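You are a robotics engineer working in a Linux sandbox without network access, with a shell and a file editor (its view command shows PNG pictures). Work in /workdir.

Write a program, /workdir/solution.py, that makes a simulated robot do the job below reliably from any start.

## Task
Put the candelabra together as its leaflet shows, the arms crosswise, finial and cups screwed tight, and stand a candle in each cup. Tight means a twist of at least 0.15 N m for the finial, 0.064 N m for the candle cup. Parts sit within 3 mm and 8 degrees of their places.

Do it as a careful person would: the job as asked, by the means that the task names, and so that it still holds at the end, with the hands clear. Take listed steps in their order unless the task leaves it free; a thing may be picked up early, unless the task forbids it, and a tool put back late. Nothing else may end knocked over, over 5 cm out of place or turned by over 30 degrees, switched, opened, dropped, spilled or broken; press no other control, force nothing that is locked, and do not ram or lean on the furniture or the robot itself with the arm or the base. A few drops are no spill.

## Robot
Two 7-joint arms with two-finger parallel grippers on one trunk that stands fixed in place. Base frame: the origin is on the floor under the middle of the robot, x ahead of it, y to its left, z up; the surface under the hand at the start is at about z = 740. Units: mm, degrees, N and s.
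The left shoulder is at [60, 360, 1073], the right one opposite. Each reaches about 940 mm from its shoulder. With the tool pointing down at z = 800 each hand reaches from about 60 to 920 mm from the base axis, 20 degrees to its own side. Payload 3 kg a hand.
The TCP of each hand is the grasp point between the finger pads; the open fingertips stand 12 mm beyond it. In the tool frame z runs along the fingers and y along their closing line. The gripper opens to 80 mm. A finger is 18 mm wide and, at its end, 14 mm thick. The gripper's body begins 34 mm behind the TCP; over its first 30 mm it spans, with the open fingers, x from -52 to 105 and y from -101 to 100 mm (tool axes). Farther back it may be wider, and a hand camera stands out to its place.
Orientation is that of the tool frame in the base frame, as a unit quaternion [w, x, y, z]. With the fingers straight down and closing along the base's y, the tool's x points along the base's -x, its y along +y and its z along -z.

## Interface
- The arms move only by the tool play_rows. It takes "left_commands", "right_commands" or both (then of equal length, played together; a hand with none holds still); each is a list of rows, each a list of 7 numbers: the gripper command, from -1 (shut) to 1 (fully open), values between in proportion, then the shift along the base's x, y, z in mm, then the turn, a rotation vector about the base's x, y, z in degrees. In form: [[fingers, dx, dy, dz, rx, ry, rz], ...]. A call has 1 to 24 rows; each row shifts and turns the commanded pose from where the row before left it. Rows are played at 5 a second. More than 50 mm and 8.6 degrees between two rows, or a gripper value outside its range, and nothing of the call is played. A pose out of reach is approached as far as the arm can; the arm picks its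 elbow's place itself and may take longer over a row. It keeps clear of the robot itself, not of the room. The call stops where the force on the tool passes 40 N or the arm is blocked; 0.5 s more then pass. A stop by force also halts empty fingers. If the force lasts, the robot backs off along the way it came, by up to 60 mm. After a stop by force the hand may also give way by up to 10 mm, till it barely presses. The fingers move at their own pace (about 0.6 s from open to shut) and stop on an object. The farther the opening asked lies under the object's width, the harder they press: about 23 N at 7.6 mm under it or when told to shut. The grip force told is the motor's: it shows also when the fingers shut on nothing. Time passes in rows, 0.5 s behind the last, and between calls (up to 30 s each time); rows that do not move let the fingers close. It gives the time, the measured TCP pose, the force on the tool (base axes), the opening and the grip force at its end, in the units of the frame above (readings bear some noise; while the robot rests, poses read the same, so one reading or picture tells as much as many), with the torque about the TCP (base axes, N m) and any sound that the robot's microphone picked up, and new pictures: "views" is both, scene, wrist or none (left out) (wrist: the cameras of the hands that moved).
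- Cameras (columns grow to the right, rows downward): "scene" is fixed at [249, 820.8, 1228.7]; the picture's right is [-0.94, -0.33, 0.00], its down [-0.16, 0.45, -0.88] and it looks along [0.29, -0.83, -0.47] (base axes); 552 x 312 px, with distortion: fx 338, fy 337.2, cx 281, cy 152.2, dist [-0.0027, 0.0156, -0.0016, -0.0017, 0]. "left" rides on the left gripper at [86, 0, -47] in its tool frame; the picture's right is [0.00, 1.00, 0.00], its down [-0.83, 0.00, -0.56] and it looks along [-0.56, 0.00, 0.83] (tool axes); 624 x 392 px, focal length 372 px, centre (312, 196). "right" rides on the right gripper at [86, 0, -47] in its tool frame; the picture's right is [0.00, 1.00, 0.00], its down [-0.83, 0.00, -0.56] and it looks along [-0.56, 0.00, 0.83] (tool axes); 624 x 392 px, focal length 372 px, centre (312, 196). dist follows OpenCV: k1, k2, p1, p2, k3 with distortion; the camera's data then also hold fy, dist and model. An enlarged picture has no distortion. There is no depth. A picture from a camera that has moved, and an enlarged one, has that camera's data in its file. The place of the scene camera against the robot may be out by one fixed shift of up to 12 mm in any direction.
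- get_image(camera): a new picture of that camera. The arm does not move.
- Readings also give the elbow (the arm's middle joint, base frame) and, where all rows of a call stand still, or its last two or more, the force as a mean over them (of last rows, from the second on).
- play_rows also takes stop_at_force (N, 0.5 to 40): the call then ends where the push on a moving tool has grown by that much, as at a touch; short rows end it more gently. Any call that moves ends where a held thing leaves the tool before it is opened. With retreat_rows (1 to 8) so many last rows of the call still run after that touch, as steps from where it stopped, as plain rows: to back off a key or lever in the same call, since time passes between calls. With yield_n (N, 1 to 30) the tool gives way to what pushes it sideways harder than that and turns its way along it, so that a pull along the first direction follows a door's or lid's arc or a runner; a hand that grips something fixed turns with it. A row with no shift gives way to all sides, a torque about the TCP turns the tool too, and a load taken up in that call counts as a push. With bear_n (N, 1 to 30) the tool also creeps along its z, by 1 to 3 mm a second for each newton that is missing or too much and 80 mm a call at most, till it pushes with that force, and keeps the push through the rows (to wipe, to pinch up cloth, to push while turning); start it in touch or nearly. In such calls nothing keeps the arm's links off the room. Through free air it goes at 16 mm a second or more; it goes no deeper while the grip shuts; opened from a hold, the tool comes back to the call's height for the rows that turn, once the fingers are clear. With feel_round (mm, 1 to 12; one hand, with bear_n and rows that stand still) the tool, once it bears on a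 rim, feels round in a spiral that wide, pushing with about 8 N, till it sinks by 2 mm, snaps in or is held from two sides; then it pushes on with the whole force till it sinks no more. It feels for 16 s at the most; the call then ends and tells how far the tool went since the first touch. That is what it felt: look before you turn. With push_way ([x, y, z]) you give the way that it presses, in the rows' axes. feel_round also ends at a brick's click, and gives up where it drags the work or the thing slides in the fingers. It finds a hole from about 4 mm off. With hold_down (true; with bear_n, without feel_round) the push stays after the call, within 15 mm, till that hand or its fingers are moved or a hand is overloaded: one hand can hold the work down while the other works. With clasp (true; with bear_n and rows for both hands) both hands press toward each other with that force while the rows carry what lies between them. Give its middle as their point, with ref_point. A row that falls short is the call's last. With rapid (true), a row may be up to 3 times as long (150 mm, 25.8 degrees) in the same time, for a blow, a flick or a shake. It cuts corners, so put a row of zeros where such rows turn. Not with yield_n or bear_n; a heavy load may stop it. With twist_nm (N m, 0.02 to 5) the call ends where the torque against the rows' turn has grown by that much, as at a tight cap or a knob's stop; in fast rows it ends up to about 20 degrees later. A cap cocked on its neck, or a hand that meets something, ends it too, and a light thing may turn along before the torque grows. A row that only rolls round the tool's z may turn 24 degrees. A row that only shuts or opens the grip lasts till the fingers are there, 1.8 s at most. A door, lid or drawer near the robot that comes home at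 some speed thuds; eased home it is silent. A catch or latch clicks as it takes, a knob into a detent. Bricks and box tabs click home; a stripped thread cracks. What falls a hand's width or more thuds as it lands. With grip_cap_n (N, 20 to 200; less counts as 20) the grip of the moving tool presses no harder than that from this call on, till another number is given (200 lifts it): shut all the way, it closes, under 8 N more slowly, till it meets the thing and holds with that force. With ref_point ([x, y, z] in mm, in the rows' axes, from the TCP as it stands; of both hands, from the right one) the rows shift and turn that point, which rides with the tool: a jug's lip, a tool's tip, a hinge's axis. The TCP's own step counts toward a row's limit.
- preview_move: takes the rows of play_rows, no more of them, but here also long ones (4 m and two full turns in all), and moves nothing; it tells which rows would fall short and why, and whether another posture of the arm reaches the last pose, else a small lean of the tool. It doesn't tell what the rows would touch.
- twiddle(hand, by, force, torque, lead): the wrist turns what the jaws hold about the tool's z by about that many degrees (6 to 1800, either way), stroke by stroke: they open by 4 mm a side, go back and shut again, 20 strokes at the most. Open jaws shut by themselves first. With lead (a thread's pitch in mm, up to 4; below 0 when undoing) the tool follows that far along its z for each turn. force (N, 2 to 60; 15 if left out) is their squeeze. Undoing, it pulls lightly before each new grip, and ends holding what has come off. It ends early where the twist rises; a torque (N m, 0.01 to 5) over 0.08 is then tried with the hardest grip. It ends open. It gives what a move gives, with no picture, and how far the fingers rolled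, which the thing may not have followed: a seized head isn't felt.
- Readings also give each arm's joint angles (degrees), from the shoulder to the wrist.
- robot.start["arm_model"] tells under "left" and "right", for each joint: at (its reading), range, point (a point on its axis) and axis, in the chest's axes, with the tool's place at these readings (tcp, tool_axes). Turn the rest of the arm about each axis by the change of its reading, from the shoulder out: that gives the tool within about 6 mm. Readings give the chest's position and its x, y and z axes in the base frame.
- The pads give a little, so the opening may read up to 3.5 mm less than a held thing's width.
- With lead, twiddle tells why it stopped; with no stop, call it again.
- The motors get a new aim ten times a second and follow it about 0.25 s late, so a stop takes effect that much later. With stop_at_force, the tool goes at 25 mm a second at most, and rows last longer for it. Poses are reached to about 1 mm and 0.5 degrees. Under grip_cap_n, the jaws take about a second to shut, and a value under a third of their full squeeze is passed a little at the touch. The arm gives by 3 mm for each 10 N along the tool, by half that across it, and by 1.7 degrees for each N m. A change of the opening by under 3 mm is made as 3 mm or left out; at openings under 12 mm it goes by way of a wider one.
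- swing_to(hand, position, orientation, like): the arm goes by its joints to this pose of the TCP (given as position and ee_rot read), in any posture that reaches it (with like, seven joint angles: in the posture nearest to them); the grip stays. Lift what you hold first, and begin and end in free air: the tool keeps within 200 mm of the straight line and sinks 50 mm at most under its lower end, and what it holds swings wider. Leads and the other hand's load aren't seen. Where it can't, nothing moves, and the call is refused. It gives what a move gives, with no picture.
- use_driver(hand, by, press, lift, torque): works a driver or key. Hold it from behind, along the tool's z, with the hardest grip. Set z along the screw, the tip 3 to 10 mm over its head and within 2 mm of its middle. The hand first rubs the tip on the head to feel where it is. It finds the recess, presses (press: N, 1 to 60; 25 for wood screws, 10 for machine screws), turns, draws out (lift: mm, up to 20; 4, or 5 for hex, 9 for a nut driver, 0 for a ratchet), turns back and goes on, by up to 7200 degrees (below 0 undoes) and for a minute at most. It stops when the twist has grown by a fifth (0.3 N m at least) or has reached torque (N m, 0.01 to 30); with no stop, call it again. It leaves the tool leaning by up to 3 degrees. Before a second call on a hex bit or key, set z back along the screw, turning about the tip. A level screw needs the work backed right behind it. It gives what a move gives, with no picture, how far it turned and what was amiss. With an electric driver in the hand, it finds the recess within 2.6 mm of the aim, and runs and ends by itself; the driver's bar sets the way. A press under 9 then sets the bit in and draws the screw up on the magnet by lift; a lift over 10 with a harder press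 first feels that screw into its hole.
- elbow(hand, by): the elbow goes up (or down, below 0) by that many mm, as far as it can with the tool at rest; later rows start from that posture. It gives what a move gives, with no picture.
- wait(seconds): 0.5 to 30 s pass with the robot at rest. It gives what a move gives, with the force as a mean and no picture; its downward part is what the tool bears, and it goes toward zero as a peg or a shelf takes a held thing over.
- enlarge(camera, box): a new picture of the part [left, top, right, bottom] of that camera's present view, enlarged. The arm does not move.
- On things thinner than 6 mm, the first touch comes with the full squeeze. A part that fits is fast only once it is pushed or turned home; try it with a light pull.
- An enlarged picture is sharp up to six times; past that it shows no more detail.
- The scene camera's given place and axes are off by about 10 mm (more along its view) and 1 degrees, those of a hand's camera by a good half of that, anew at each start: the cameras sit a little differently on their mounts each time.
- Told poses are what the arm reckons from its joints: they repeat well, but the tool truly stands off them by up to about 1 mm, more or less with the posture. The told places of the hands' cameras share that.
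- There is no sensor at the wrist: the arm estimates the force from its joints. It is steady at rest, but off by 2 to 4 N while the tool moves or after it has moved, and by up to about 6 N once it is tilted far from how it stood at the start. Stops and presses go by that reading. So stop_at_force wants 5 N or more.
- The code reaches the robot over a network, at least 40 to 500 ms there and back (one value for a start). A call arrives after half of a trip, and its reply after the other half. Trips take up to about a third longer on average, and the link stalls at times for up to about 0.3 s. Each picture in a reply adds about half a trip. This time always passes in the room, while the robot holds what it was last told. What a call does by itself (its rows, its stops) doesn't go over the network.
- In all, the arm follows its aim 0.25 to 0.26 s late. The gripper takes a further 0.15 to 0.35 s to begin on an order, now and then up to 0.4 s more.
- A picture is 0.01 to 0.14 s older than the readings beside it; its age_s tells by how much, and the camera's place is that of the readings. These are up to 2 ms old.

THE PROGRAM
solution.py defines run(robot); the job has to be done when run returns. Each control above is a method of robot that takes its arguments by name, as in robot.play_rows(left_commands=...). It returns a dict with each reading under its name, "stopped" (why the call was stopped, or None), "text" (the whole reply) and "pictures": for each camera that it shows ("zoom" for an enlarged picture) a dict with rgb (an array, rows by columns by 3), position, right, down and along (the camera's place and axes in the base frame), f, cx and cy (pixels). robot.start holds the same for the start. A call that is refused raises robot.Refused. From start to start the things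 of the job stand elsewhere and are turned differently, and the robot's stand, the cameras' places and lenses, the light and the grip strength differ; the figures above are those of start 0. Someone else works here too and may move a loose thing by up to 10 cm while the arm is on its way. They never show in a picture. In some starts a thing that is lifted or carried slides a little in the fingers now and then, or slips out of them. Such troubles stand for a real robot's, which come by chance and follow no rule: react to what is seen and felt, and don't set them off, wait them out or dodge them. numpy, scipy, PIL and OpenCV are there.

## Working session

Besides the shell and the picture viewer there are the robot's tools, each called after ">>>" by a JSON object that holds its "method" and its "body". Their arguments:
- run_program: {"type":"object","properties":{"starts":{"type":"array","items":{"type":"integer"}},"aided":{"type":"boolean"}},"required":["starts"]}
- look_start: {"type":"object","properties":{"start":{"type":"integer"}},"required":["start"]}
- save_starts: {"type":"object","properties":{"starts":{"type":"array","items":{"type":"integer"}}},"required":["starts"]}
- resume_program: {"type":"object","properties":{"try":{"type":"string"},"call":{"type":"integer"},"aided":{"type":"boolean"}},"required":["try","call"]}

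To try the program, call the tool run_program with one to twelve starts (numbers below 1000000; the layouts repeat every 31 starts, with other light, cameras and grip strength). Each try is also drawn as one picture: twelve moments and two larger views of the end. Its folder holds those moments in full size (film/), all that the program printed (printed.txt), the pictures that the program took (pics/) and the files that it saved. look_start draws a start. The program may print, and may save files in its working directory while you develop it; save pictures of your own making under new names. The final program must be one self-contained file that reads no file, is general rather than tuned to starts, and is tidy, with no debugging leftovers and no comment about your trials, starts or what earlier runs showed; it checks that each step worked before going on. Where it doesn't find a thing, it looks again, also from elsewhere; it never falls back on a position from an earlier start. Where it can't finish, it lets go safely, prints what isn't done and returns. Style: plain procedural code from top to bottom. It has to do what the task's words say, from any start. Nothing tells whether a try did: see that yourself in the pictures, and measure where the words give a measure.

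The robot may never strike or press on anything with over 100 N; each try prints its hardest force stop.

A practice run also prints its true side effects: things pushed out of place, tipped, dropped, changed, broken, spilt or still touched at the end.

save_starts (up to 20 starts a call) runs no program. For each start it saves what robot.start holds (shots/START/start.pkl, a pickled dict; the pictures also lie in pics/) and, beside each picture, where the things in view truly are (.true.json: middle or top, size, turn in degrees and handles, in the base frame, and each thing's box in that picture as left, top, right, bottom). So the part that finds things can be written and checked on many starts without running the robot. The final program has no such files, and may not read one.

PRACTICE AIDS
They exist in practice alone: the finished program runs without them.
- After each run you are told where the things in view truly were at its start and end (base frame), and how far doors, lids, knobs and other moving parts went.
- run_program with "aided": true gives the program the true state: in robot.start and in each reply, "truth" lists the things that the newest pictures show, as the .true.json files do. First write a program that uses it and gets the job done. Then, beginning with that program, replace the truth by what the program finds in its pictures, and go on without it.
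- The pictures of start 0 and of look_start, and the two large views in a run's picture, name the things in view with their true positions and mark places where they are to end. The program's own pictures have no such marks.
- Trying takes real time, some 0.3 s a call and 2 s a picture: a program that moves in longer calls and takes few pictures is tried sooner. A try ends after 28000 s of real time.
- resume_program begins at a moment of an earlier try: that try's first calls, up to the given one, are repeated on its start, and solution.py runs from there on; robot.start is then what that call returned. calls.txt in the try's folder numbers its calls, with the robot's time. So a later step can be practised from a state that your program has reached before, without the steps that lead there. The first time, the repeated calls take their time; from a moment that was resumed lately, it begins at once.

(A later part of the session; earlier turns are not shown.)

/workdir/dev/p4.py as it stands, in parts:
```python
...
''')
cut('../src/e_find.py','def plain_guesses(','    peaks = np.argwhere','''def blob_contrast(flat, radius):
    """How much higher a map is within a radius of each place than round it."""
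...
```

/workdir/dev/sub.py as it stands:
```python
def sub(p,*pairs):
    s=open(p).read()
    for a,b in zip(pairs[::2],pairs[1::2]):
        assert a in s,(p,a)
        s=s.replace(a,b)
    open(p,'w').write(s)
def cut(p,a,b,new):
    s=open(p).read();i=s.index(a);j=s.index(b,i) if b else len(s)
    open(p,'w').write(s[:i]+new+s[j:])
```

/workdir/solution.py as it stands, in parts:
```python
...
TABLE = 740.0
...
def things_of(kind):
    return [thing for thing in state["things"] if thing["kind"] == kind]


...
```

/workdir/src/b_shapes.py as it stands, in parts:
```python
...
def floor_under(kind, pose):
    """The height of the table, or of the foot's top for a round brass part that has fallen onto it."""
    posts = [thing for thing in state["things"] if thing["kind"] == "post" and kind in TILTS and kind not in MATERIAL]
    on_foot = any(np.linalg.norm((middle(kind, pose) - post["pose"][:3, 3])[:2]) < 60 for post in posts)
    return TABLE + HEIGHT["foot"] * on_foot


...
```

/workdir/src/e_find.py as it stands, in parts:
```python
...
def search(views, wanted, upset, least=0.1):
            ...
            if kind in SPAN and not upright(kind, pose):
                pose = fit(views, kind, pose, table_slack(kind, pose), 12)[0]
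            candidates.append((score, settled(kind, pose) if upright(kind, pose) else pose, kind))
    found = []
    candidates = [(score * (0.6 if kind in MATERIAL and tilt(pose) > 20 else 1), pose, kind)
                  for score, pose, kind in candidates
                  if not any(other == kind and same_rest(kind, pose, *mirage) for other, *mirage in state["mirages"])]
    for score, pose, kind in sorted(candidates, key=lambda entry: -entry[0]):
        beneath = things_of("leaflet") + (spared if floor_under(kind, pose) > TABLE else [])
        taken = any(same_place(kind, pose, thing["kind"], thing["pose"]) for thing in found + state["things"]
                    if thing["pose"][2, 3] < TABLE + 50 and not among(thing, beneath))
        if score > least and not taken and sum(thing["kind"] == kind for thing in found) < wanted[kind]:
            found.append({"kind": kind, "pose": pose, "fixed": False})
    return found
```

>>> {"method": "run_program", "body": {"starts": [157,158,159,161,164,165], "aided": true}}

```text
start 157: the program ran to its end; ended at 3477 s after 1841 calls; force stops 0; side effects: cb bead was dropped, not set down; cb finial was dropped, not set down; cb collar was dropped, not set down; cb long was dropped, not set down; cb short was dropped, not set down; picture: runs/052_start157/film.png
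truly, at the start (base frame, mm): candelabra foot middle [501.0, 171.0, 813.0], turned -179.0 degrees; bell cover middle [715.0, -22.0, 758.0], turned -119.0 degrees; long arm middle [697.0, 181.0, 752.0], turned -90.0 degrees; black bead middle [773.0, 359.0, 758.0], turned 75.0 degrees; short arm middle [615.0, 123.0, 751.0], turned -90.0 degrees; collar middle [639.0, 413.0, 746.0], turned 131.0 degrees; votive candle middle [674.0, -173.0, 763.0], turned -31.0 degrees; votive candle middle [540.0, -201.0, 763.0], turned -160.0 degrees; votive candle middle [603.0, -336.0, 763.0], turned 108.0 degrees; votive candle middle [518.0, -409.0, 763.0], turned -28.0 degrees; finial middle [611.0, 273.0, 753.0], turned 123.0 degrees; candle cup middle [570.0, -23.0, 759.0], turned -74.0 degrees; candle cup middle [695.0, -403.0, 759.0], turned -133.0 degrees; candle cup middle [679.0, -478.0, 759.0], turned 93.0 degrees; candle cup middle [586.0, -136.0, 759.0], turned -5.0 degrees
truly, at the end (base frame, mm): candelabra foot middle [488.0, 117.0, 812.0], turned 177.0 degrees; bell cover middle [488.0, 117.0, 778.0], turned -117.0 degrees; long arm middle [488.0, 117.0, 808.0], turned 0.0 degrees; black bead middle [488.0, 117.0, 828.0], turned -26.0 degrees; short arm middle [488.0, 117.0, 857.0], turned -93.0 degrees; collar middle [488.0, 117.0, 866.0], turned 114.0 degrees; votive candle middle [387.0, 116.0, 850.0], turned 149.0 degrees; votive candle middle [588.0, 119.0, 850.0], turned -70.0 degrees; votive candle middle [484.0, 52.0, 899.0], turned 2.0 degrees; votive candle middle [491.0, 180.0, 899.0], turned 137.0 degrees; finial middle [488.0, 117.0, 896.0], turned -86.0 degrees; candle cup middle [588.0, 118.0, 830.0], turned -175.0 degrees; candle cup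 middle [484.0, 53.0, 879.0], turned -101.0 degrees; candle cup middle [491.0, 181.0, 879.0], turned -16.0 degrees; candle cup middle [388.0, 116.0, 830.0], turned -109.0 degrees
setback: the long arm slipped out of the fingers (test)
setback: the bead slipped out of the fingers (test)
setback: the short arm slipped out of the fingers (test)
setback: the foot is not where it was
setback: the collar slipped out of the fingers (test)
setback: the finial slipped out of the fingers (test)
setback: the cup slipped out of the fingers (test)
setback: the cup slipped out of the fingers (test)
setback: the cup slipped out of the fingers (test)
setback: the candle slipped out of the fingers (test)
setback: the candle's wick is at its other end
setback: the candle slipped out of the fingers (test)
the candelabra is complete

start 158: the program ran to its end; ended at 2404 s after 1333 calls; force stops 0; side effects: none; picture: runs/052_start158/film.png
truly, at the start (base frame, mm): candelabra foot middle [615.0, -89.0, 813.0], turned -78.0 degrees; bell cover middle [769.0, -47.0, 758.0], turned 105.0 degrees; long arm middle [463.0, 307.0, 752.0], turned -8.0 degrees; black bead middle [801.0, 225.0, 758.0], turned 67.0 degrees; short arm middle [640.0, 120.0, 751.0], turned 79.0 degrees; collar middle [432.0, 156.0, 746.0], turned -35.0 degrees; votive candle middle [410.0, -337.0, 763.0], turned -47.0 degrees; votive candle middle [558.0, -450.0, 763.0], turned 24.0 degrees; votive candle middle [463.0, -273.0, 763.0], turned 173.0 degrees; votive candle middle [606.0, -320.0, 763.0], turned -13.0 degrees; finial middle [817.0, 368.0, 753.0], turned 51.0 degrees; candle cup middle [460.0, -200.0, 759.0], turned 13.0 degrees; candle cup middle [759.0, -278.0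, 759.0], turned -90.0 degrees; candle cup middle [791.0, -472.0, 759.0], turned 13.0 degrees; candle cup middle [743.0, -198.0, 759.0], turned 77.0 degrees
truly, at the end (base frame, mm): candelabra foot middle [545.0, -57.0, 812.0], turned -93.0 degrees; bell cover middle [544.0, -56.0, 778.0], turned 103.0 degrees; long arm middle [545.0, -57.0, 808.0], turned -4.0 degrees; black bead middle [544.0, -56.0, 828.0], turned -72.0 degrees; short arm middle [545.0, -57.0, 857.0], turned 87.0 degrees; collar middle [546.0, -57.0, 866.0], turned -40.0 degrees; votive candle middle [445.0, -51.0, 850.0], turned 130.0 degrees; votive candle middle [549.0, 8.0, 899.0], turned -38.0 degrees; votive candle middle [542.0, -122.0, 899.0], turned -165.0 degrees; votive candle middle [645.0, -63.0, 850.0], turned 94.0 degrees; finial middle [545.0, -57.0, 896.0], turned 140.0 degrees; candle cup middle [645.0, -63.0, 830.0], turned 107.0 degrees; candle cup middle [549.0, 7.0, 879.0], turned -161.0 degrees; candle cup middle [542.0, -121.0, 879.0], turned 3.0 degrees; candle cup middle [445.0, -51.0, 830.0], turned -97.0 degrees
setback: the bead slipped out of the fingers (test)
setback: the foot is not where it was
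setback: the collar slipped out of the fingers (test)
setback: the finial slipped out of the fingers (test)
setback: the finial is not in its place
setback: the cup slipped out of the fingers (test)
setback: the candle slipped out of the fingers (test)
setback: the candle's wick is at its other end
setback: the candle's wick is at its other end
setback: the candle's wick is at its other end
setback: the candle slipped out of the fingers (test)
the candelabra is complete

start 159: the program ran to its end; ended at 1862 s after 1385 calls; force stops 0; side effects: none; picture: runs/052_start159/film.png
truly, at the start (base frame, mm): candelabra foot middle [792.0, -81.0, 813.0], turned 101.0 degrees; bell cover middle [810.0, 152.0, 758.0], turned -56.0 degrees; long arm middle [534.0, -29.0, 752.0], turned 106.0 degrees; black bead middle [669.0, -61.0, 758.0], turned 52.0 degrees; short arm middle [687.0, 108.0, 751.0], turned -100.0 degrees; collar middle [803.0, 243.0, 746.0], turned 169.0 degrees; votive candle middle [626.0, -258.0, 763.0], turned 118.0 degrees; votive candle middle [690.0, -408.0, 763.0], turned -20.0 degrees; votive candle middle [549.0, -473.0, 763.0], turned 48.0 degrees; votive candle middle [751.0, -234.0, 763.0], turned -102.0 degrees; finial middle [481.0, 196.0, 753.0], turned -12.0 degrees; candle cup middle [766.0, 41.0, 759.0], turned 94.0 degrees; candle cup middle [791.0, -404.0, 759.0], turned 56.0 degrees; candle cup middle [780.0, -305.0, 759.0], turned -55.0 degrees; candle cup middle [489.0, -202.0, 759.0], turned 163.0 degrees
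truly, at the end (base frame, mm): candelabra foot middle [521.0, 30.0, 813.0], turned 90.0 degrees; bell cover middle [557.0, 12.0, 778.0], turned -48.0 degrees; long arm middle [400.0, -181.0, 752.0], turned 106.0 degrees; black bead middle [669.0, -61.0, 758.0], turned 52.0 degrees; short arm middle [687.0, 108.0, 751.0], turned -100.0 degrees; collar middle [803.0, 243.0, 746.0], turned 169.0 degrees; votive candle middle [626.0, -258.0, 763.0], turned 118.0 degrees; votive candle middle [690.0, -408.0, 763.0], turned -20.0 degrees; votive candle middle [549.0, -473.0, 763.0], turned 48.0 degrees; votive candle middle [751.0, -234.0, 763.0], turned -102.0 degrees; finial middle [481.0, 196.0, 753.0], turned -12.0 degrees; candle cup middle [766.0, 41.0, 759.0], turned 94.0 degrees; candle cup middle [780.0, -305.0, 759.0], turned -55.0 degrees; candle cup middle [489.0, -202.0, 759.0], turned 163.0 degrees
setback: the bell cover slipped out of the fingers (test)
setback: the bell cover is not in its place
setback: the bell cover is not in its place
setback: the bell cover is not in its place
setback: the bell cover is not in its place
setback: the bell cover is not in its place
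setback: the bell cover is not in its place
setback: the bell cover is not in its place
setback: the bell cover is not in its place
setback: the bell cover is not in its place
not finished, as the bell cover is not in its place; not in place: 1 x bell cover, 1 x long arm, 1 x bead, 1 x short arm, 1 x collar, 1 x finial, 4 x cup, 4 x candle

start 161: the program ran to its end; ended at 2598 s after 1806 calls; force stops 0; side effects: none; picture: runs/052_start161/film.png
truly, at the start (base frame, mm): candelabra foot middle [796.0, -29.0, 813.0], turned -76.0 degrees; bell cover middle [736.0, 334.0, 758.0], turned 113.0 degrees; long arm middle [829.0, 234.0, 752.0], turned -98.0 degrees; black bead middle [596.0, -28.0, 758.0], turned -170.0 degrees; short arm middle [634.0, 359.0, 751.0], turned 99.0 degrees; collar middle [506.0, 26.0, 746.0], turned -21.0 degrees; votive candle middle [782.0, -440.0, 763.0], turned -157.0 degrees; votive candle middle [683.0, -276.0, 763.0], turned -22.0 degrees; votive candle middle [537.0, -209.0, 763.0], turned -161.0 degrees; votive candle middle [796.0, -335.0, 763.0], turned -92.0 degrees; finial middle [672.0, 46.0, 753.0], turned -53.0 degrees; candle cup middle [747.0, -220.0, 759.0], turned 94.0 degrees; candle cup middle [488.0, -280.0, 759.0], turned -145.0 degrees; candle cup middle [667.0, -109.0, 759.0], turned 67.0 degrees; candle cup middle [816.0, -227.0, 759.0], turned 129.0 degrees
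truly, at the end (base frame, mm): candelabra foot middle [490.0, 119.0, 813.0], turned -90.0 degrees; bell cover middle [670.0, 312.0, 766.0], turned -20.0 degrees; long arm middle [441.0, 441.0, 752.0], turned -38.0 degrees; black bead middle [596.0, -28.0, 758.0], turned -170.0 degrees; short arm middle [634.0, 359.0, 751.0], turned 98.0 degrees; collar middle [440.0, -41.0, 746.0], turned -21.0 degrees; votive candle middle [782.0, -440.0, 763.0], turned -157.0 degrees; votive candle middle [683.0, -276.0, 763.0], turned -22.0 degrees; votive candle middle [537.0, -209.0, 763.0], turned -161.0 degrees; votive candle middle [796.0, -335.0, 763.0], turned -92.0 degrees; finial middle [672.0, 46.0, 753.0], turned -53.0 degrees; candle cup middle [747.0, -220.0, 759.0], turned 94.0 degrees; candle cup middle [488.0, -280.0, 759.0], turned -145.0 degrees; candle cup middle [667.0, -109.0, 759.0], turned 67.0 degrees; candle cup middle [816.0, -227.0, 759.0], turned 129.0 degrees
setback: the post slipped out of the fingers
setback: the bell cover slipped out of the fingers (test)
setback: the bell cover is not found
setback: the bell cover is not found
setback: there is no way to take the bell cover
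setback: the bell cover is not found
setback: there is no way to take the bell cover
setback: the bell cover is not found
setback: the bell cover is not found
setback: the bell cover is not found
not finished, as the bell cover is not found; not in place: 1 x bell cover, 1 x long arm, 1 x bead, 1 x short arm, 1 x collar, 1 x finial, 4 x cup, 4 x candle

start 164: the program ran to its end; ended at 2428 s after 1664 calls; force stops 0; side effects: none; picture: runs/052_start164/film.png
truly, at the start (base frame, mm): candelabra foot middle [576.0, -145.0, 813.0], turned -18.0 degrees; bell cover middle [631.0, 309.0, 758.0], turned 102.0 degrees; long arm middle [390.0, 228.0, 752.0], turned -97.0 degrees; black bead middle [824.0, 239.0, 758.0], turned 70.0 degrees; short arm middle [688.0, 54.0, 751.0], turned 86.0 degrees; collar middle [783.0, 112.0, 746.0], turned 117.0 degrees; votive candle middle [787.0, -215.0, 763.0], turned 58.0 degrees; votive candle middle [623.0, -264.0, 763.0], turned -80.0 degrees; votive candle middle [590.0, -335.0, 763.0], turned 31.0 degrees; votive candle middle [758.0, -43.0, 763.0], turned 130.0 degrees; finial middle [657.0, 196.0, 753.0], turned -29.0 degrees; candle cup middle [378.0, -233.0, 759.0], turned -178.0 degrees; candle cup middle [840.0, -427.0, 759.0], turned 103.0 degrees; candle cup middle [539.0, 14.0, 759.0], turned -21.0 degrees; candle cup middle [746.0, -537.0, 759.0], turned 15.0 degrees
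truly, at the end (base frame, mm): candelabra foot middle [551.0, -119.0, 813.0], turned 0.0 degrees; bell cover middle [551.0, -119.0, 778.0], turned -25.0 degrees; long arm middle [551.0, -119.0, 809.0], turned 176.0 degrees; black bead middle [552.0, -119.0, 828.0], turned 65.0 degrees; short arm middle [625.0, -74.0, 790.0], turned 94.0 degrees; collar middle [783.0, 112.0, 746.0], turned 117.0 degrees; votive candle middle [787.0, -215.0, 763.0], turned 58.0 degrees; votive candle middle [623.0, -264.0, 763.0], turned -80.0 degrees; votive candle middle [590.0, -335.0, 763.0], turned 31.0 degrees; votive candle middle [758.0, -43.0, 763.0], turned 130.0 degrees; finial middle [657.0, 196.0, 753.0], turned -29.0 degrees; candle cup middle [378.0, -233.0, 759.0], turned -178.0 degrees; candle cup middle [840.0, -427.0, 759.0], turned 103.0 degrees; candle cup middle [539.0, 140.0, 759.0], turned -21.0 degrees; candle cup middle [746.0, -537.0, 759.0], turned 15.0 degrees
setback: the foot is not where it was
setback: the bell cover slipped out of the fingers (test)
setback: the short arm slipped out of the fingers (test)
setback: the short arm is not found
setback: the short arm is not found
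setback: the short arm is not found
setback: the short arm is not found
setback: the short arm is not found
setback: the short arm is not found
setback: the short arm is not found
setback: the short arm is not found
setback: the short arm is not found
not finished, as the short arm is not found; not in place: 1 x short arm, 1 x collar, 1 x finial, 4 x cup, 4 x candle

start 165: the program ran to its end; ended at 4088 s after 2447 calls; force stops 0; side effects: none; picture: runs/052_start165/film.png
truly, at the start (base frame, mm): candelabra foot middle [613.0, -17.0, 813.0], turned -114.0 degrees; bell cover middle [466.0, 106.0, 758.0], turned 11.0 degrees; long arm middle [781.0, 164.0, 752.0], turned 71.0 degrees; black bead middle [827.0, 338.0, 758.0], turned -27.0 degrees; short arm middle [643.0, 253.0, 751.0], turned -88.0 degrees; collar middle [555.0, 216.0, 746.0], turned -103.0 degrees; votive candle middle [509.0, -405.0, 763.0], turned 125.0 degrees; votive candle middle [778.0, -330.0, 763.0], turned -2.0 degrees; votive candle middle [695.0, -463.0, 763.0], turned 86.0 degrees; votive candle middle [468.0, -107.0, 763.0], turned -177.0 degrees; finial middle [722.0, 422.0, 753.0], turned -26.0 degrees; candle cup middle [623.0, -261.0, 759.0], turned -91.0 degrees; candle cup middle [862.0, -353.0, 759.0], turned 13.0 degrees; candle cup middle [514.0, -309.0, 759.0], turned 28.0 degrees; candle cup middle [705.0, -221.0, 759.0], turned -108.0 degrees; candelabra leaflet middle [954.0, -40.0, 873.0], turned -90.0 degrees
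truly, at the end (base frame, mm): candelabra foot middle [613.0, -15.0, 812.0], turned -115.0 degrees; bell cover middle [613.0, -14.0, 778.0], turned -99.0 degrees; long arm middle [613.0, -15.0, 808.0], turned -19.0 degrees; black bead middle [612.0, -15.0, 828.0], turned 81.0 degrees; short arm middle [613.0, -15.0, 857.0], turned -112.0 degrees; collar middle [613.0, -15.0, 866.0], turned -133.0 degrees; votive candle middle [509.0, -405.0, 763.0], turned 125.0 degrees; votive candle middle [778.0, -330.0, 763.0], turned -2.0 degrees; votive candle middle [695.0, -463.0, 763.0], turned 86.0 degrees; votive candle middle [468.0, -107.0, 763.0], turned -177.0 degrees; finial middle [613.0, -15.0, 896.0], turned -16.0 degrees; candle cup middle [518.0, 18.0, 830.0], turned 85.0 degrees; candle cup middle [603.0, -83.0, 879.0], turned 66.0 degrees; candle cup middle [637.0, 44.0, 879.0], turned 176.0 degrees; candle cup middle [707.0, -48.0, 830.0], turned -42.0 degrees
setback: the bell cover slipped out of the fingers
setback: the bell cover slipped out of the fingers
setback: the bead slipped out of the fingers
setback: something is in the way of the bead
setback: the bead has moved
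setback: the short arm slipped out of the fingers (test)
setback: the short arm is not where it was seen
setback: the collar slipped out of the fingers (test)
setback: the finial slipped out of the fingers
setback: the finial slipped out of the fingers (test)
setback: the cup slipped out of the fingers
setback: the cup slipped out of the fingers (test)
setback: the cup is not in its place
setback: the cup is not in its place
setback: the cup is not in its place
setback: the cup is not in its place
setback: the cup is not in its place
setback: the cup is not in its place
setback: the cup is not in its place
setback: the cup is not in its place
setback: the cup is not in its place
not finished, as the cup is not in its place; not in place: 1 x cup, 4 x candle
```

```bash
cd /workdir && cmp runs/052_start157/solution.py runs/051_start157/solution.py && echo "052 used the 051 build"; python3 - <<'E'
import sys;sys.path.insert(0,'dev')
from sub import *
sub('src/e_find.py','''things_of("leaflet") + spared * (floor_under(kind, pose) > TABLE)''','''things_of("leaflet") + (spared if floor_under(kind, pose) > TABLE else [])''')
E
(cd dev && python3 t24.py); for d in runs/052_*; do echo "== $d"; grep -E 'DROP|LANDED| stack' $d/log.txt | cut -c1-130; done; echo; grep -nE 'found|shift|drag|PRINT' runs/052_start161/log.txt | sed -n '5,32p' | cut -c1-170; n=$(grep 'DROP cup' runs/052_start165/log.txt | tail -1 | sed 's/#\([0-9]*\).*/\1/'); awk -v a=$n '{n=substr($1,2)+0} n>=a&&n<=a+40' runs/052_start165/log.txt | grep -v elbow | cut -c1-420 | head -30
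```

```text
052 used the 051 build
start159 2 [('bell cover', '<554,38,787 y-52 t113>', array([544.,  51., 780.]))] 0
start159 14 [('bell cover', '<554,39,787 y-51 t113>', array([544.,  51., 780.]))] 1
  shift None
  drag None
start161 2 [('long arm', '<595,186,753 y-160 t24>', array([595., 191., 764.]))] 0
start161 14 [('long arm', '<595,186,753 y-160 t24>', array([595., 191., 764.]))] 1
  shift ('left', array([-160.,   -0.,    0.]), '<720,280,740 y-100 t0>')
start164 2 [] 0
start164 14 [('short arm', '<623,-81,781 y90 t39>', array([627., -76., 790.]))] 1
  shift ('right', array([ 90., -15.,   0.]), '<640,100,740 y-30 t0>')
== runs/052_start157
#182 t296 DROP long arm [44.7, 64.5, 134.6] 0.00
#191 t309 LANDED long arm ['r218 a16 z0 tilt0', 'r97 a40 z0 tilt0'] missing {}
#319 t512 DROP bead [0.1, -50.0, 208.5] 0.00
#328 t524 LANDED bead ['r66 a89 z182 tilt0', 'r148 a67 z0 tilt0'] missing {}
#375 t599 DROP short arm [64.5, 0.9, 194.3] 0.00
#450 t713 LANDED short arm ['r126 a-24 z0 tilt0'] missing {}
#748 t1152 DROP collar [-21.6, 74.4, 171.1] 0.00
#825 t1269 LANDED collar ['r111 a86 z0 tilt0'] missing {}
#934 t1462 DROP finial [-31.8, 57.3, 213.2] 0.00
#1009 t1574 LANDED finial ['r153 a75 z-3 tilt90'] missing {}
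#1157 t1963 DROP cup [85.2, -130.3, 102.1] 0.00
#1167 t1979 LANDED cup [] missing {}
#1241 t2197 DROP cup [-28.8, -131.3, 99.0] 0.00
#1249 t2209 LANDED cup [] missing {}
#1321 t2426 DROP cup [-49.4, 19.5, 199.7] 0.00
#1330 t2439 LANDED cup ['r160 a111 z-14 tilt57'] missing {}
#1656 t3157 DROP candle [-41.7, 13.3, 237.6] 0.00
#1665 t3171 LANDED candle ['r147 a-87 z-3 tilt90'] missing {}
#1773 t3358 DROP candle [-45.6, -113.2, 231.9] 0.00
#1786 t3380 LANDED candle [] missing {}
== runs/052_start158
#217 t301 DROP bead [-2.9, -63.9, 206.3] 0.00
#226 t313 LANDED bead ['r67 a87 z180 tilt0', 'r119 a-93 z0 tilt180'] missing {}
#367 t503 DROP collar [-69.4, 12.8, 183.6] 0.00
#376 t516 LANDED collar ['r287 a121 z0 tilt0', 'r109 a142 z0 tilt0'] missing {}
#483 t677 DROP finial [16.0, -14.1, 212.9] 0.00
#493 t690 LANDED finial ['r65 a137 z179 tilt0', 'r165 a154 z-3 tilt90'] missing {}
#830 t1571 DROP cup [-50.5, -60.3, 199.5] 0.00
#909 t1677 LANDED cup [] missing {}
#995 t1895 DROP candle [96.3, -70.1, 181.8] 0.00
#1006 t1912 LANDED candle ['r103 a-63 z-7 tilt90'] missing {}
#1121 t2083 stack left [2.4, -2.2, -13.8] 26.20 <581.4,-90.9,920.0 y88.5 t179.8>
#1123 t2089 stack down left [1.2, -2.8, -10.1] 26.20 <544.8,-56.4,905.8 y88.5 t179.8>
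#1291 t2342 DROP candle [133.4, -123.8, 105.2] 0.00
#1300 t2354 LANDED candle [] missing {}
== runs/052_start159
#174 t252 DROP bell cover [-20.2, 8.6, 220.4] 0.00
#188 t271 LANDED bell cover ['r65 a-28 z181 tilt0', 'r41 a-26 z20 tilt0'] missing {}
== runs/052_start161
#202 t311 DROP bell cover [65.1, 2.5, 220.5] 0.00
#343 t508 LANDED bell cover ['r264 a47 z-10 tilt87'] missing {'bell cover': 1}
== runs/052_start164
#218 t340 DROP bell cover [64.8, 3.8, 219.3] 0.00
#227 t354 LANDED bell cover ['r367 a72 z0 tilt0', 'r127 a-5 z-21 tilt113'] missing {}
#469 t741 DROP short arm [65.0, -0.8, 195.7] 0.00
#606 t936 LANDED short arm ['r86 a32 z-10 tilt34'] missing {'short arm': 1}
== runs/052_start165
#585 t898 DROP short arm [-45.0, 66.6, 159.1] 0.00
#595 t914 LANDED short arm ['r272 a84 z0 tilt0', 'r136 a96 z0 tilt0'] missing {}
#648 t998 DROP collar [58.7, -28.8, 194.8] 0.00
#659 t1015 LANDED collar ['r65 a154 z181 tilt0', 'r155 a-45 z-6 tilt90'] missing {}
#851 t1339 DROP finial [-58.7, 47.6, 177.8] 0.00
#861 t1354 LANDED finial ['r397 a92 z0 tilt0', 'r105 a108 z-3 tilt90'] missing {}
#1182 t2252 DROP cup [-44.0, -49.0, 198.8] 0.00
#1190 t2265 LANDED cup [] missing {}

34:#109 t168 shift post right <795.4,-29.5,740.0 y12.2 t0.0> <490.0,120.0,740.0 y-0.0 t0.0>
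70:#202 t311 PRINT setback: the bell cover slipped out of the fingers (test)
74:#214 t328    found {'bell cover': 1}
91:#281 t423    found {'bell cover': 1}
106:#343 t508    found {'bell cover': 1}
107:#343 t508    found {'bell cover': 1}
133:#393 t576 PRINT setback: the bell cover is not found
135:#402 t591    found {'bell cover': 1}
154:#473 t692    found {'bell cover': 1}
169:#535 t777    found {'bell cover': 1}
170:#535 t777    found {'bell cover': 1}
194:#586 t847 PRINT setback: the bell cover is not found
196:#595 t862    found {'bell cover': 1}
217:#668 t966    found {'bell cover': 1}
228:#726 t1046    found bell cover <677.4,325.3,766.5 y111.5 t113.0> {'bell cover': 1}
244:#769 t1105 shift long arm left <829.0,233.8,740.0 y82.0 t0.0> <720.0,120.0,740.0 y112.0 t0.0>
252:#791 t1145 shift long arm left <720.1,120.6,740.0 y112.0 t0.0> <720.0,160.0,740.0 y142.0 t0.0>
258:#808 t1173 shift long arm left <720.5,159.7,740.0 y142.0 t0.0> <480.0,340.0,740.0 y142.0 t0.0>
264:#825 t1202 shift long arm left <479.4,340.4,740.0 y142.0 t0.0> <480.0,380.0,740.0 y142.0 t0.0>
270:#840 t1226 shift long arm left <479.6,379.6,740.0 y142.0 t0.0> <480.0,420.0,740.0 y142.0 t0.0>
276:#857 t1254 shift long arm left <480.7,419.4,740.0 y142.0 t0.0> <440.0,440.0,740.0 y142.0 t0.0>
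282:#874 t1281 PRINT setback: there is no way to take the bell cover
284:#882 t1295    found {'bell cover': 1}
301:#948 t1387    found {'bell cover': 1}
312:#1006 t1467    found {'bell cover': 1}
313:#1006 t1467    found {'bell cover': 1}
329:#1049 t1526 PRINT setback: the bell cover is not found
332:#1059 t1543    found {'bell cover': 1}
#1182 t2252 DROP cup [-44.0, -49.0, 198.8] 0.00
#1182 t2252 PRINT setback: the cup slipped out of the fingers (test)
#1190 t2265    found {}
#1190 t2265 LANDED cup [] missing {}
#1190 t2265 CHECKPOINT landed
#1190 t2265   truth a foot[613, -15] y-115 t0 z740.0  cover[613, -14] y-99 t0 z760.0 ng arm[613, -15] y-19 t0 z796.0 k bead[612, -15] y81 t0 z810.0 rt arm[613, -15] y-112 t0 z846.0 collar[613, -15] y-133 t0 z860.0 finial[613, -15] y-16 t0 z872.0 le cup[518, 18] y85 t0 z810.0 le cup[603, -83] y66 t0 z860.0 le cup[637, 44] y176 t0 z860.0 le cup[707, -48] y-42 t0 z810.0
#1193 t2269    fit post 0.92 [0.4, 0.3, -0.0] <612.7,-13.5,740.0 y-22.6 t0.0>
#1193 t2269    fit long arm 0.99 [0.0, 0.0, 0.0] <612.4,-14.1,796.0 y-19.2 t0.0>
#1193 t2269    fit short arm 1.00 [0.0, 0.0, 0.0] <612.5,-13.9,846.0 y68.0 t0.0>
#1193 t2269    fit post 0.93 [0.2, 0.1, -0.0] <612.9,-13.5,740.0 y-22.6 t0.0>
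#1193 t2269    fit cup 0.05 none None
#1193 t2269 seated cup None
#1196 t2273    fit long arm 0.94 [0.0, 0.0, 0.0] <612.6,-14.1,796.0 y-19.2 t0.0>
#1196 t2273    fit short arm 0.97 [0.0, 0.0, 0.0] <612.7,-13.9,846.0 y68.0 t0.0>
#1196 t2273    fit post 0.90 [0.1, -0.0, 0.0] <613.0,-13.5,740.0 y-22.6 t0.0>
#1196 t2273    fit long arm 0.92 [0.0, 0.0, 0.0] <612.7,-14.1,796.0 y-19.2 t0.0>
#1196 t2273    fit short arm 0.97 [0.0, 0.0, 0.0] <612.8,-13.9,846.0 y68.0 t0.0>
#1196 t2273    fit post 0.90 [0.0, 0.0, 0.0] <613.0,-13.5,740.0 y-22.6 t0.0>
#1196 t2273    fit cup 0.00 none None
#1196 t2273 seated cup None
#1200 t2279    fit long arm 0.89 [0.0, 0.0, 0.0] <612.7,-14.1,796.0 y-19.1 t0.0>
#1200 t2279    fit short arm 0.88 [0.0, 0.0, 0.0] <612.8,-13.9,846.0 y68.1 t0.0>
#1200 t2279    fit post 0.84 [-0.0, 0.1, -0.0] <613.0,-13.4,740.0 y-22.6 t0.0>
#1200 t2279    fit long arm 0.91 [0.0, 0.0, 0.0] <612.7,-14.0,796.0 y-19.1 t0.0>
#1200 t2279    fit short arm 0.89 [0.0, 0.0, 0.0] <612.8,-13.8,846.0 y68.0 t0.0>
#1200 t2279    fit post 0.84 [-0.0, 0.0, -0.0] <613.0,-13.4,740.0 y-22.6 t0.0>
#1200 t2279    fit cup 0.00 none None
#1200 t2279 seated cup None
#1200 t2279 PRINT setback: the cup is not in its place
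#1208 t2294    found {'cup': 1}
```

```bash
cd /workdir; ls; ls runs | tail -8; wc -l src/*.py solution_049.py; cat mk.sh mkfinal.sh; cat dev/e24.py
```

```text
__pycache__
dev
lay.png
lay.py
mk.sh
mkfinal.sh
ortho.py
pics
reach.py
runs
sc_a.png
sc_b.png
sc_c.png
shots
solution.py
solution_039.py
solution_049.py
src
src_old1
src_old2
src_old3
src_old4
src_old5
src_old6
src_old7
src_old8
start0
tab.py
tab.txt
v.png
v1.png
v162.png
v2.png
v3.png
v_bead.png
v_bell.png
v_cand.png
v_coll.png
v_cup.png
v_fini.png
v_last.png
v_long.png
v_shor.png
va.png
vb.png
vc.png
051_start162
051_start164
052_start157
052_start158
052_start159
052_start161
052_start164
052_start165
    77 src/a_head.py
   104 src/b_shapes.py
   260 src/c_fit.py
   228 src/d_arm.py
   186 src/e_find.py
   501 src/f_plan.py
   258 src/g_track.py
   406 src/h_act.py
   127 src/i_job.py
  2037 solution_049.py
  4184 total
#!/bin/bash
# mk.sh [experiment file]: development build
cd /workdir; cat src/[a-y]_*.py dev/z_dev.py $1 > solution.py; python3 -m py_compile solution.py
#!/bin/bash
# final build: the sources without the development hooks
cd /workdir
cat src/[a-y]_*.py | grep -vE '^\s*(trace|keep|checkpoint)\(|^\s*state\["top"\] = ' > solution.py
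python3 -m py_compile solution.py && grep -nE 'trace\(|keep\(|checkpoint|DEV|truth|open\(|pickle' solution.py
# lets go of parts while they are carried near the assembly
_play,_mount,_recover=play,mount,recover
X={'seen':set(),'armed':False}
def mount(kind,base,offset):
    key=(kind,id(base),offset[0,3]);rng=X.setdefault('rng',np.random.default_rng(int(abs(state['robot'].start['left_position'][0]*100))+SEED))
    if not X['armed'] and X.get(key,0)<TIMES.get(kind,0) and not any(t['fixed'] for t in things_of(kind)):
        X[key]=X.get(key,0)+1;X['armed']=True;X['fuse']=int(rng.integers(0,11));X['kind']=kind
    if kind=='cup': raise SystemExit
    r=_mount(kind,base,offset);X['armed']=False
    return r
def play(hand,poses,**o):
    t=state['held'].get(hand)
    if X['armed'] and t and t['kind']==X['kind'] and not t['fixed'] and not o and tilt(state['aim'][hand]@t['grip'])<10:
        c=things_of('post')[0]['pose'][:2,3]
        for k,p in enumerate(poses):
            if np.linalg.norm(p[:2,3]-c)<RANGE+70*(t['kind'] in('cup','candle')) and p[2,3]>830:
                X['fuse']-=1
                if X['fuse']<0:
                    X['armed']=False;k=max(k-1,0)
                    part=(poses+poses[-1:]*3)[:k+3];op=(reading(hand,'grip_width')+12)/40-1
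                    if len(part)>20: _play(hand,part[:-12]);k-=len(part)-12;part=part[-12:]
                    rows=[[float(v) for v in(-1 if i<k else op,*(b[:3,3]-a[:3,3]),*turn_vector(b[:3,:3]@a[:3,:3].T))] for i,(a,b) in enumerate(zip([state['aim'][hand]]+part,part))]
                    note(state['robot'].play_rows(**{hand+'_commands':rows}));state['aim'][hand]=measured(hand)
                    note(state['robot'].play_rows(**{hand+'_commands':[[-1,0,0,0,0,0,0]]}))
                    trace('DROP',t['kind'],measured(hand)[:3,3]-[*c,740],reading(hand,'grip_width'));X['dropped']=t['kind']
                    if not empty(hand): raise Setback('test: caught again')
                    raise Slip(f"the {t['kind']} slipped out of the fingers (test)")
    return _play(hand,poses,**o)
def recover():
    try: _recover()
    finally:
        k=X.pop('dropped',None)
        if k:
            c=things_of('post')[0]['pose'][:2,3];S={}
            for L in DEV.get('seen',[]):
                for t in L:
                    if k.split()[0] in t['name'] and ('cup' in t['name'])==(k=='cup') and 'abra' not in t['name'] and (COUNT[k]==1 or (t['tilt']>3 or 741<t['foot_top_z'][0]<800)):
                        S[tuple(np.round(t['centre'],-1))]='r%.0f a%.0f z%.0f tilt%d'%(np.hypot(*(t['centre'][:2]-c)),heading(t['centre'][:2]-c),t['foot_top_z'][0]-740,t['tilt'])
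            trace('LANDED',k,list(S.values()),'missing',missing());checkpoint('landed')
SEED=1;RANGE=120;TIMES={'long arm':2,'short arm':2,'bell cover':1,'bead':0,'collar':2,'finial':1}
def experiment(robot):
    DEV['cap']=4000
    try: _run(Spy(robot))
    except SystemExit:
        print('stack done')
        for hand in HANDS: retire(hand)
```

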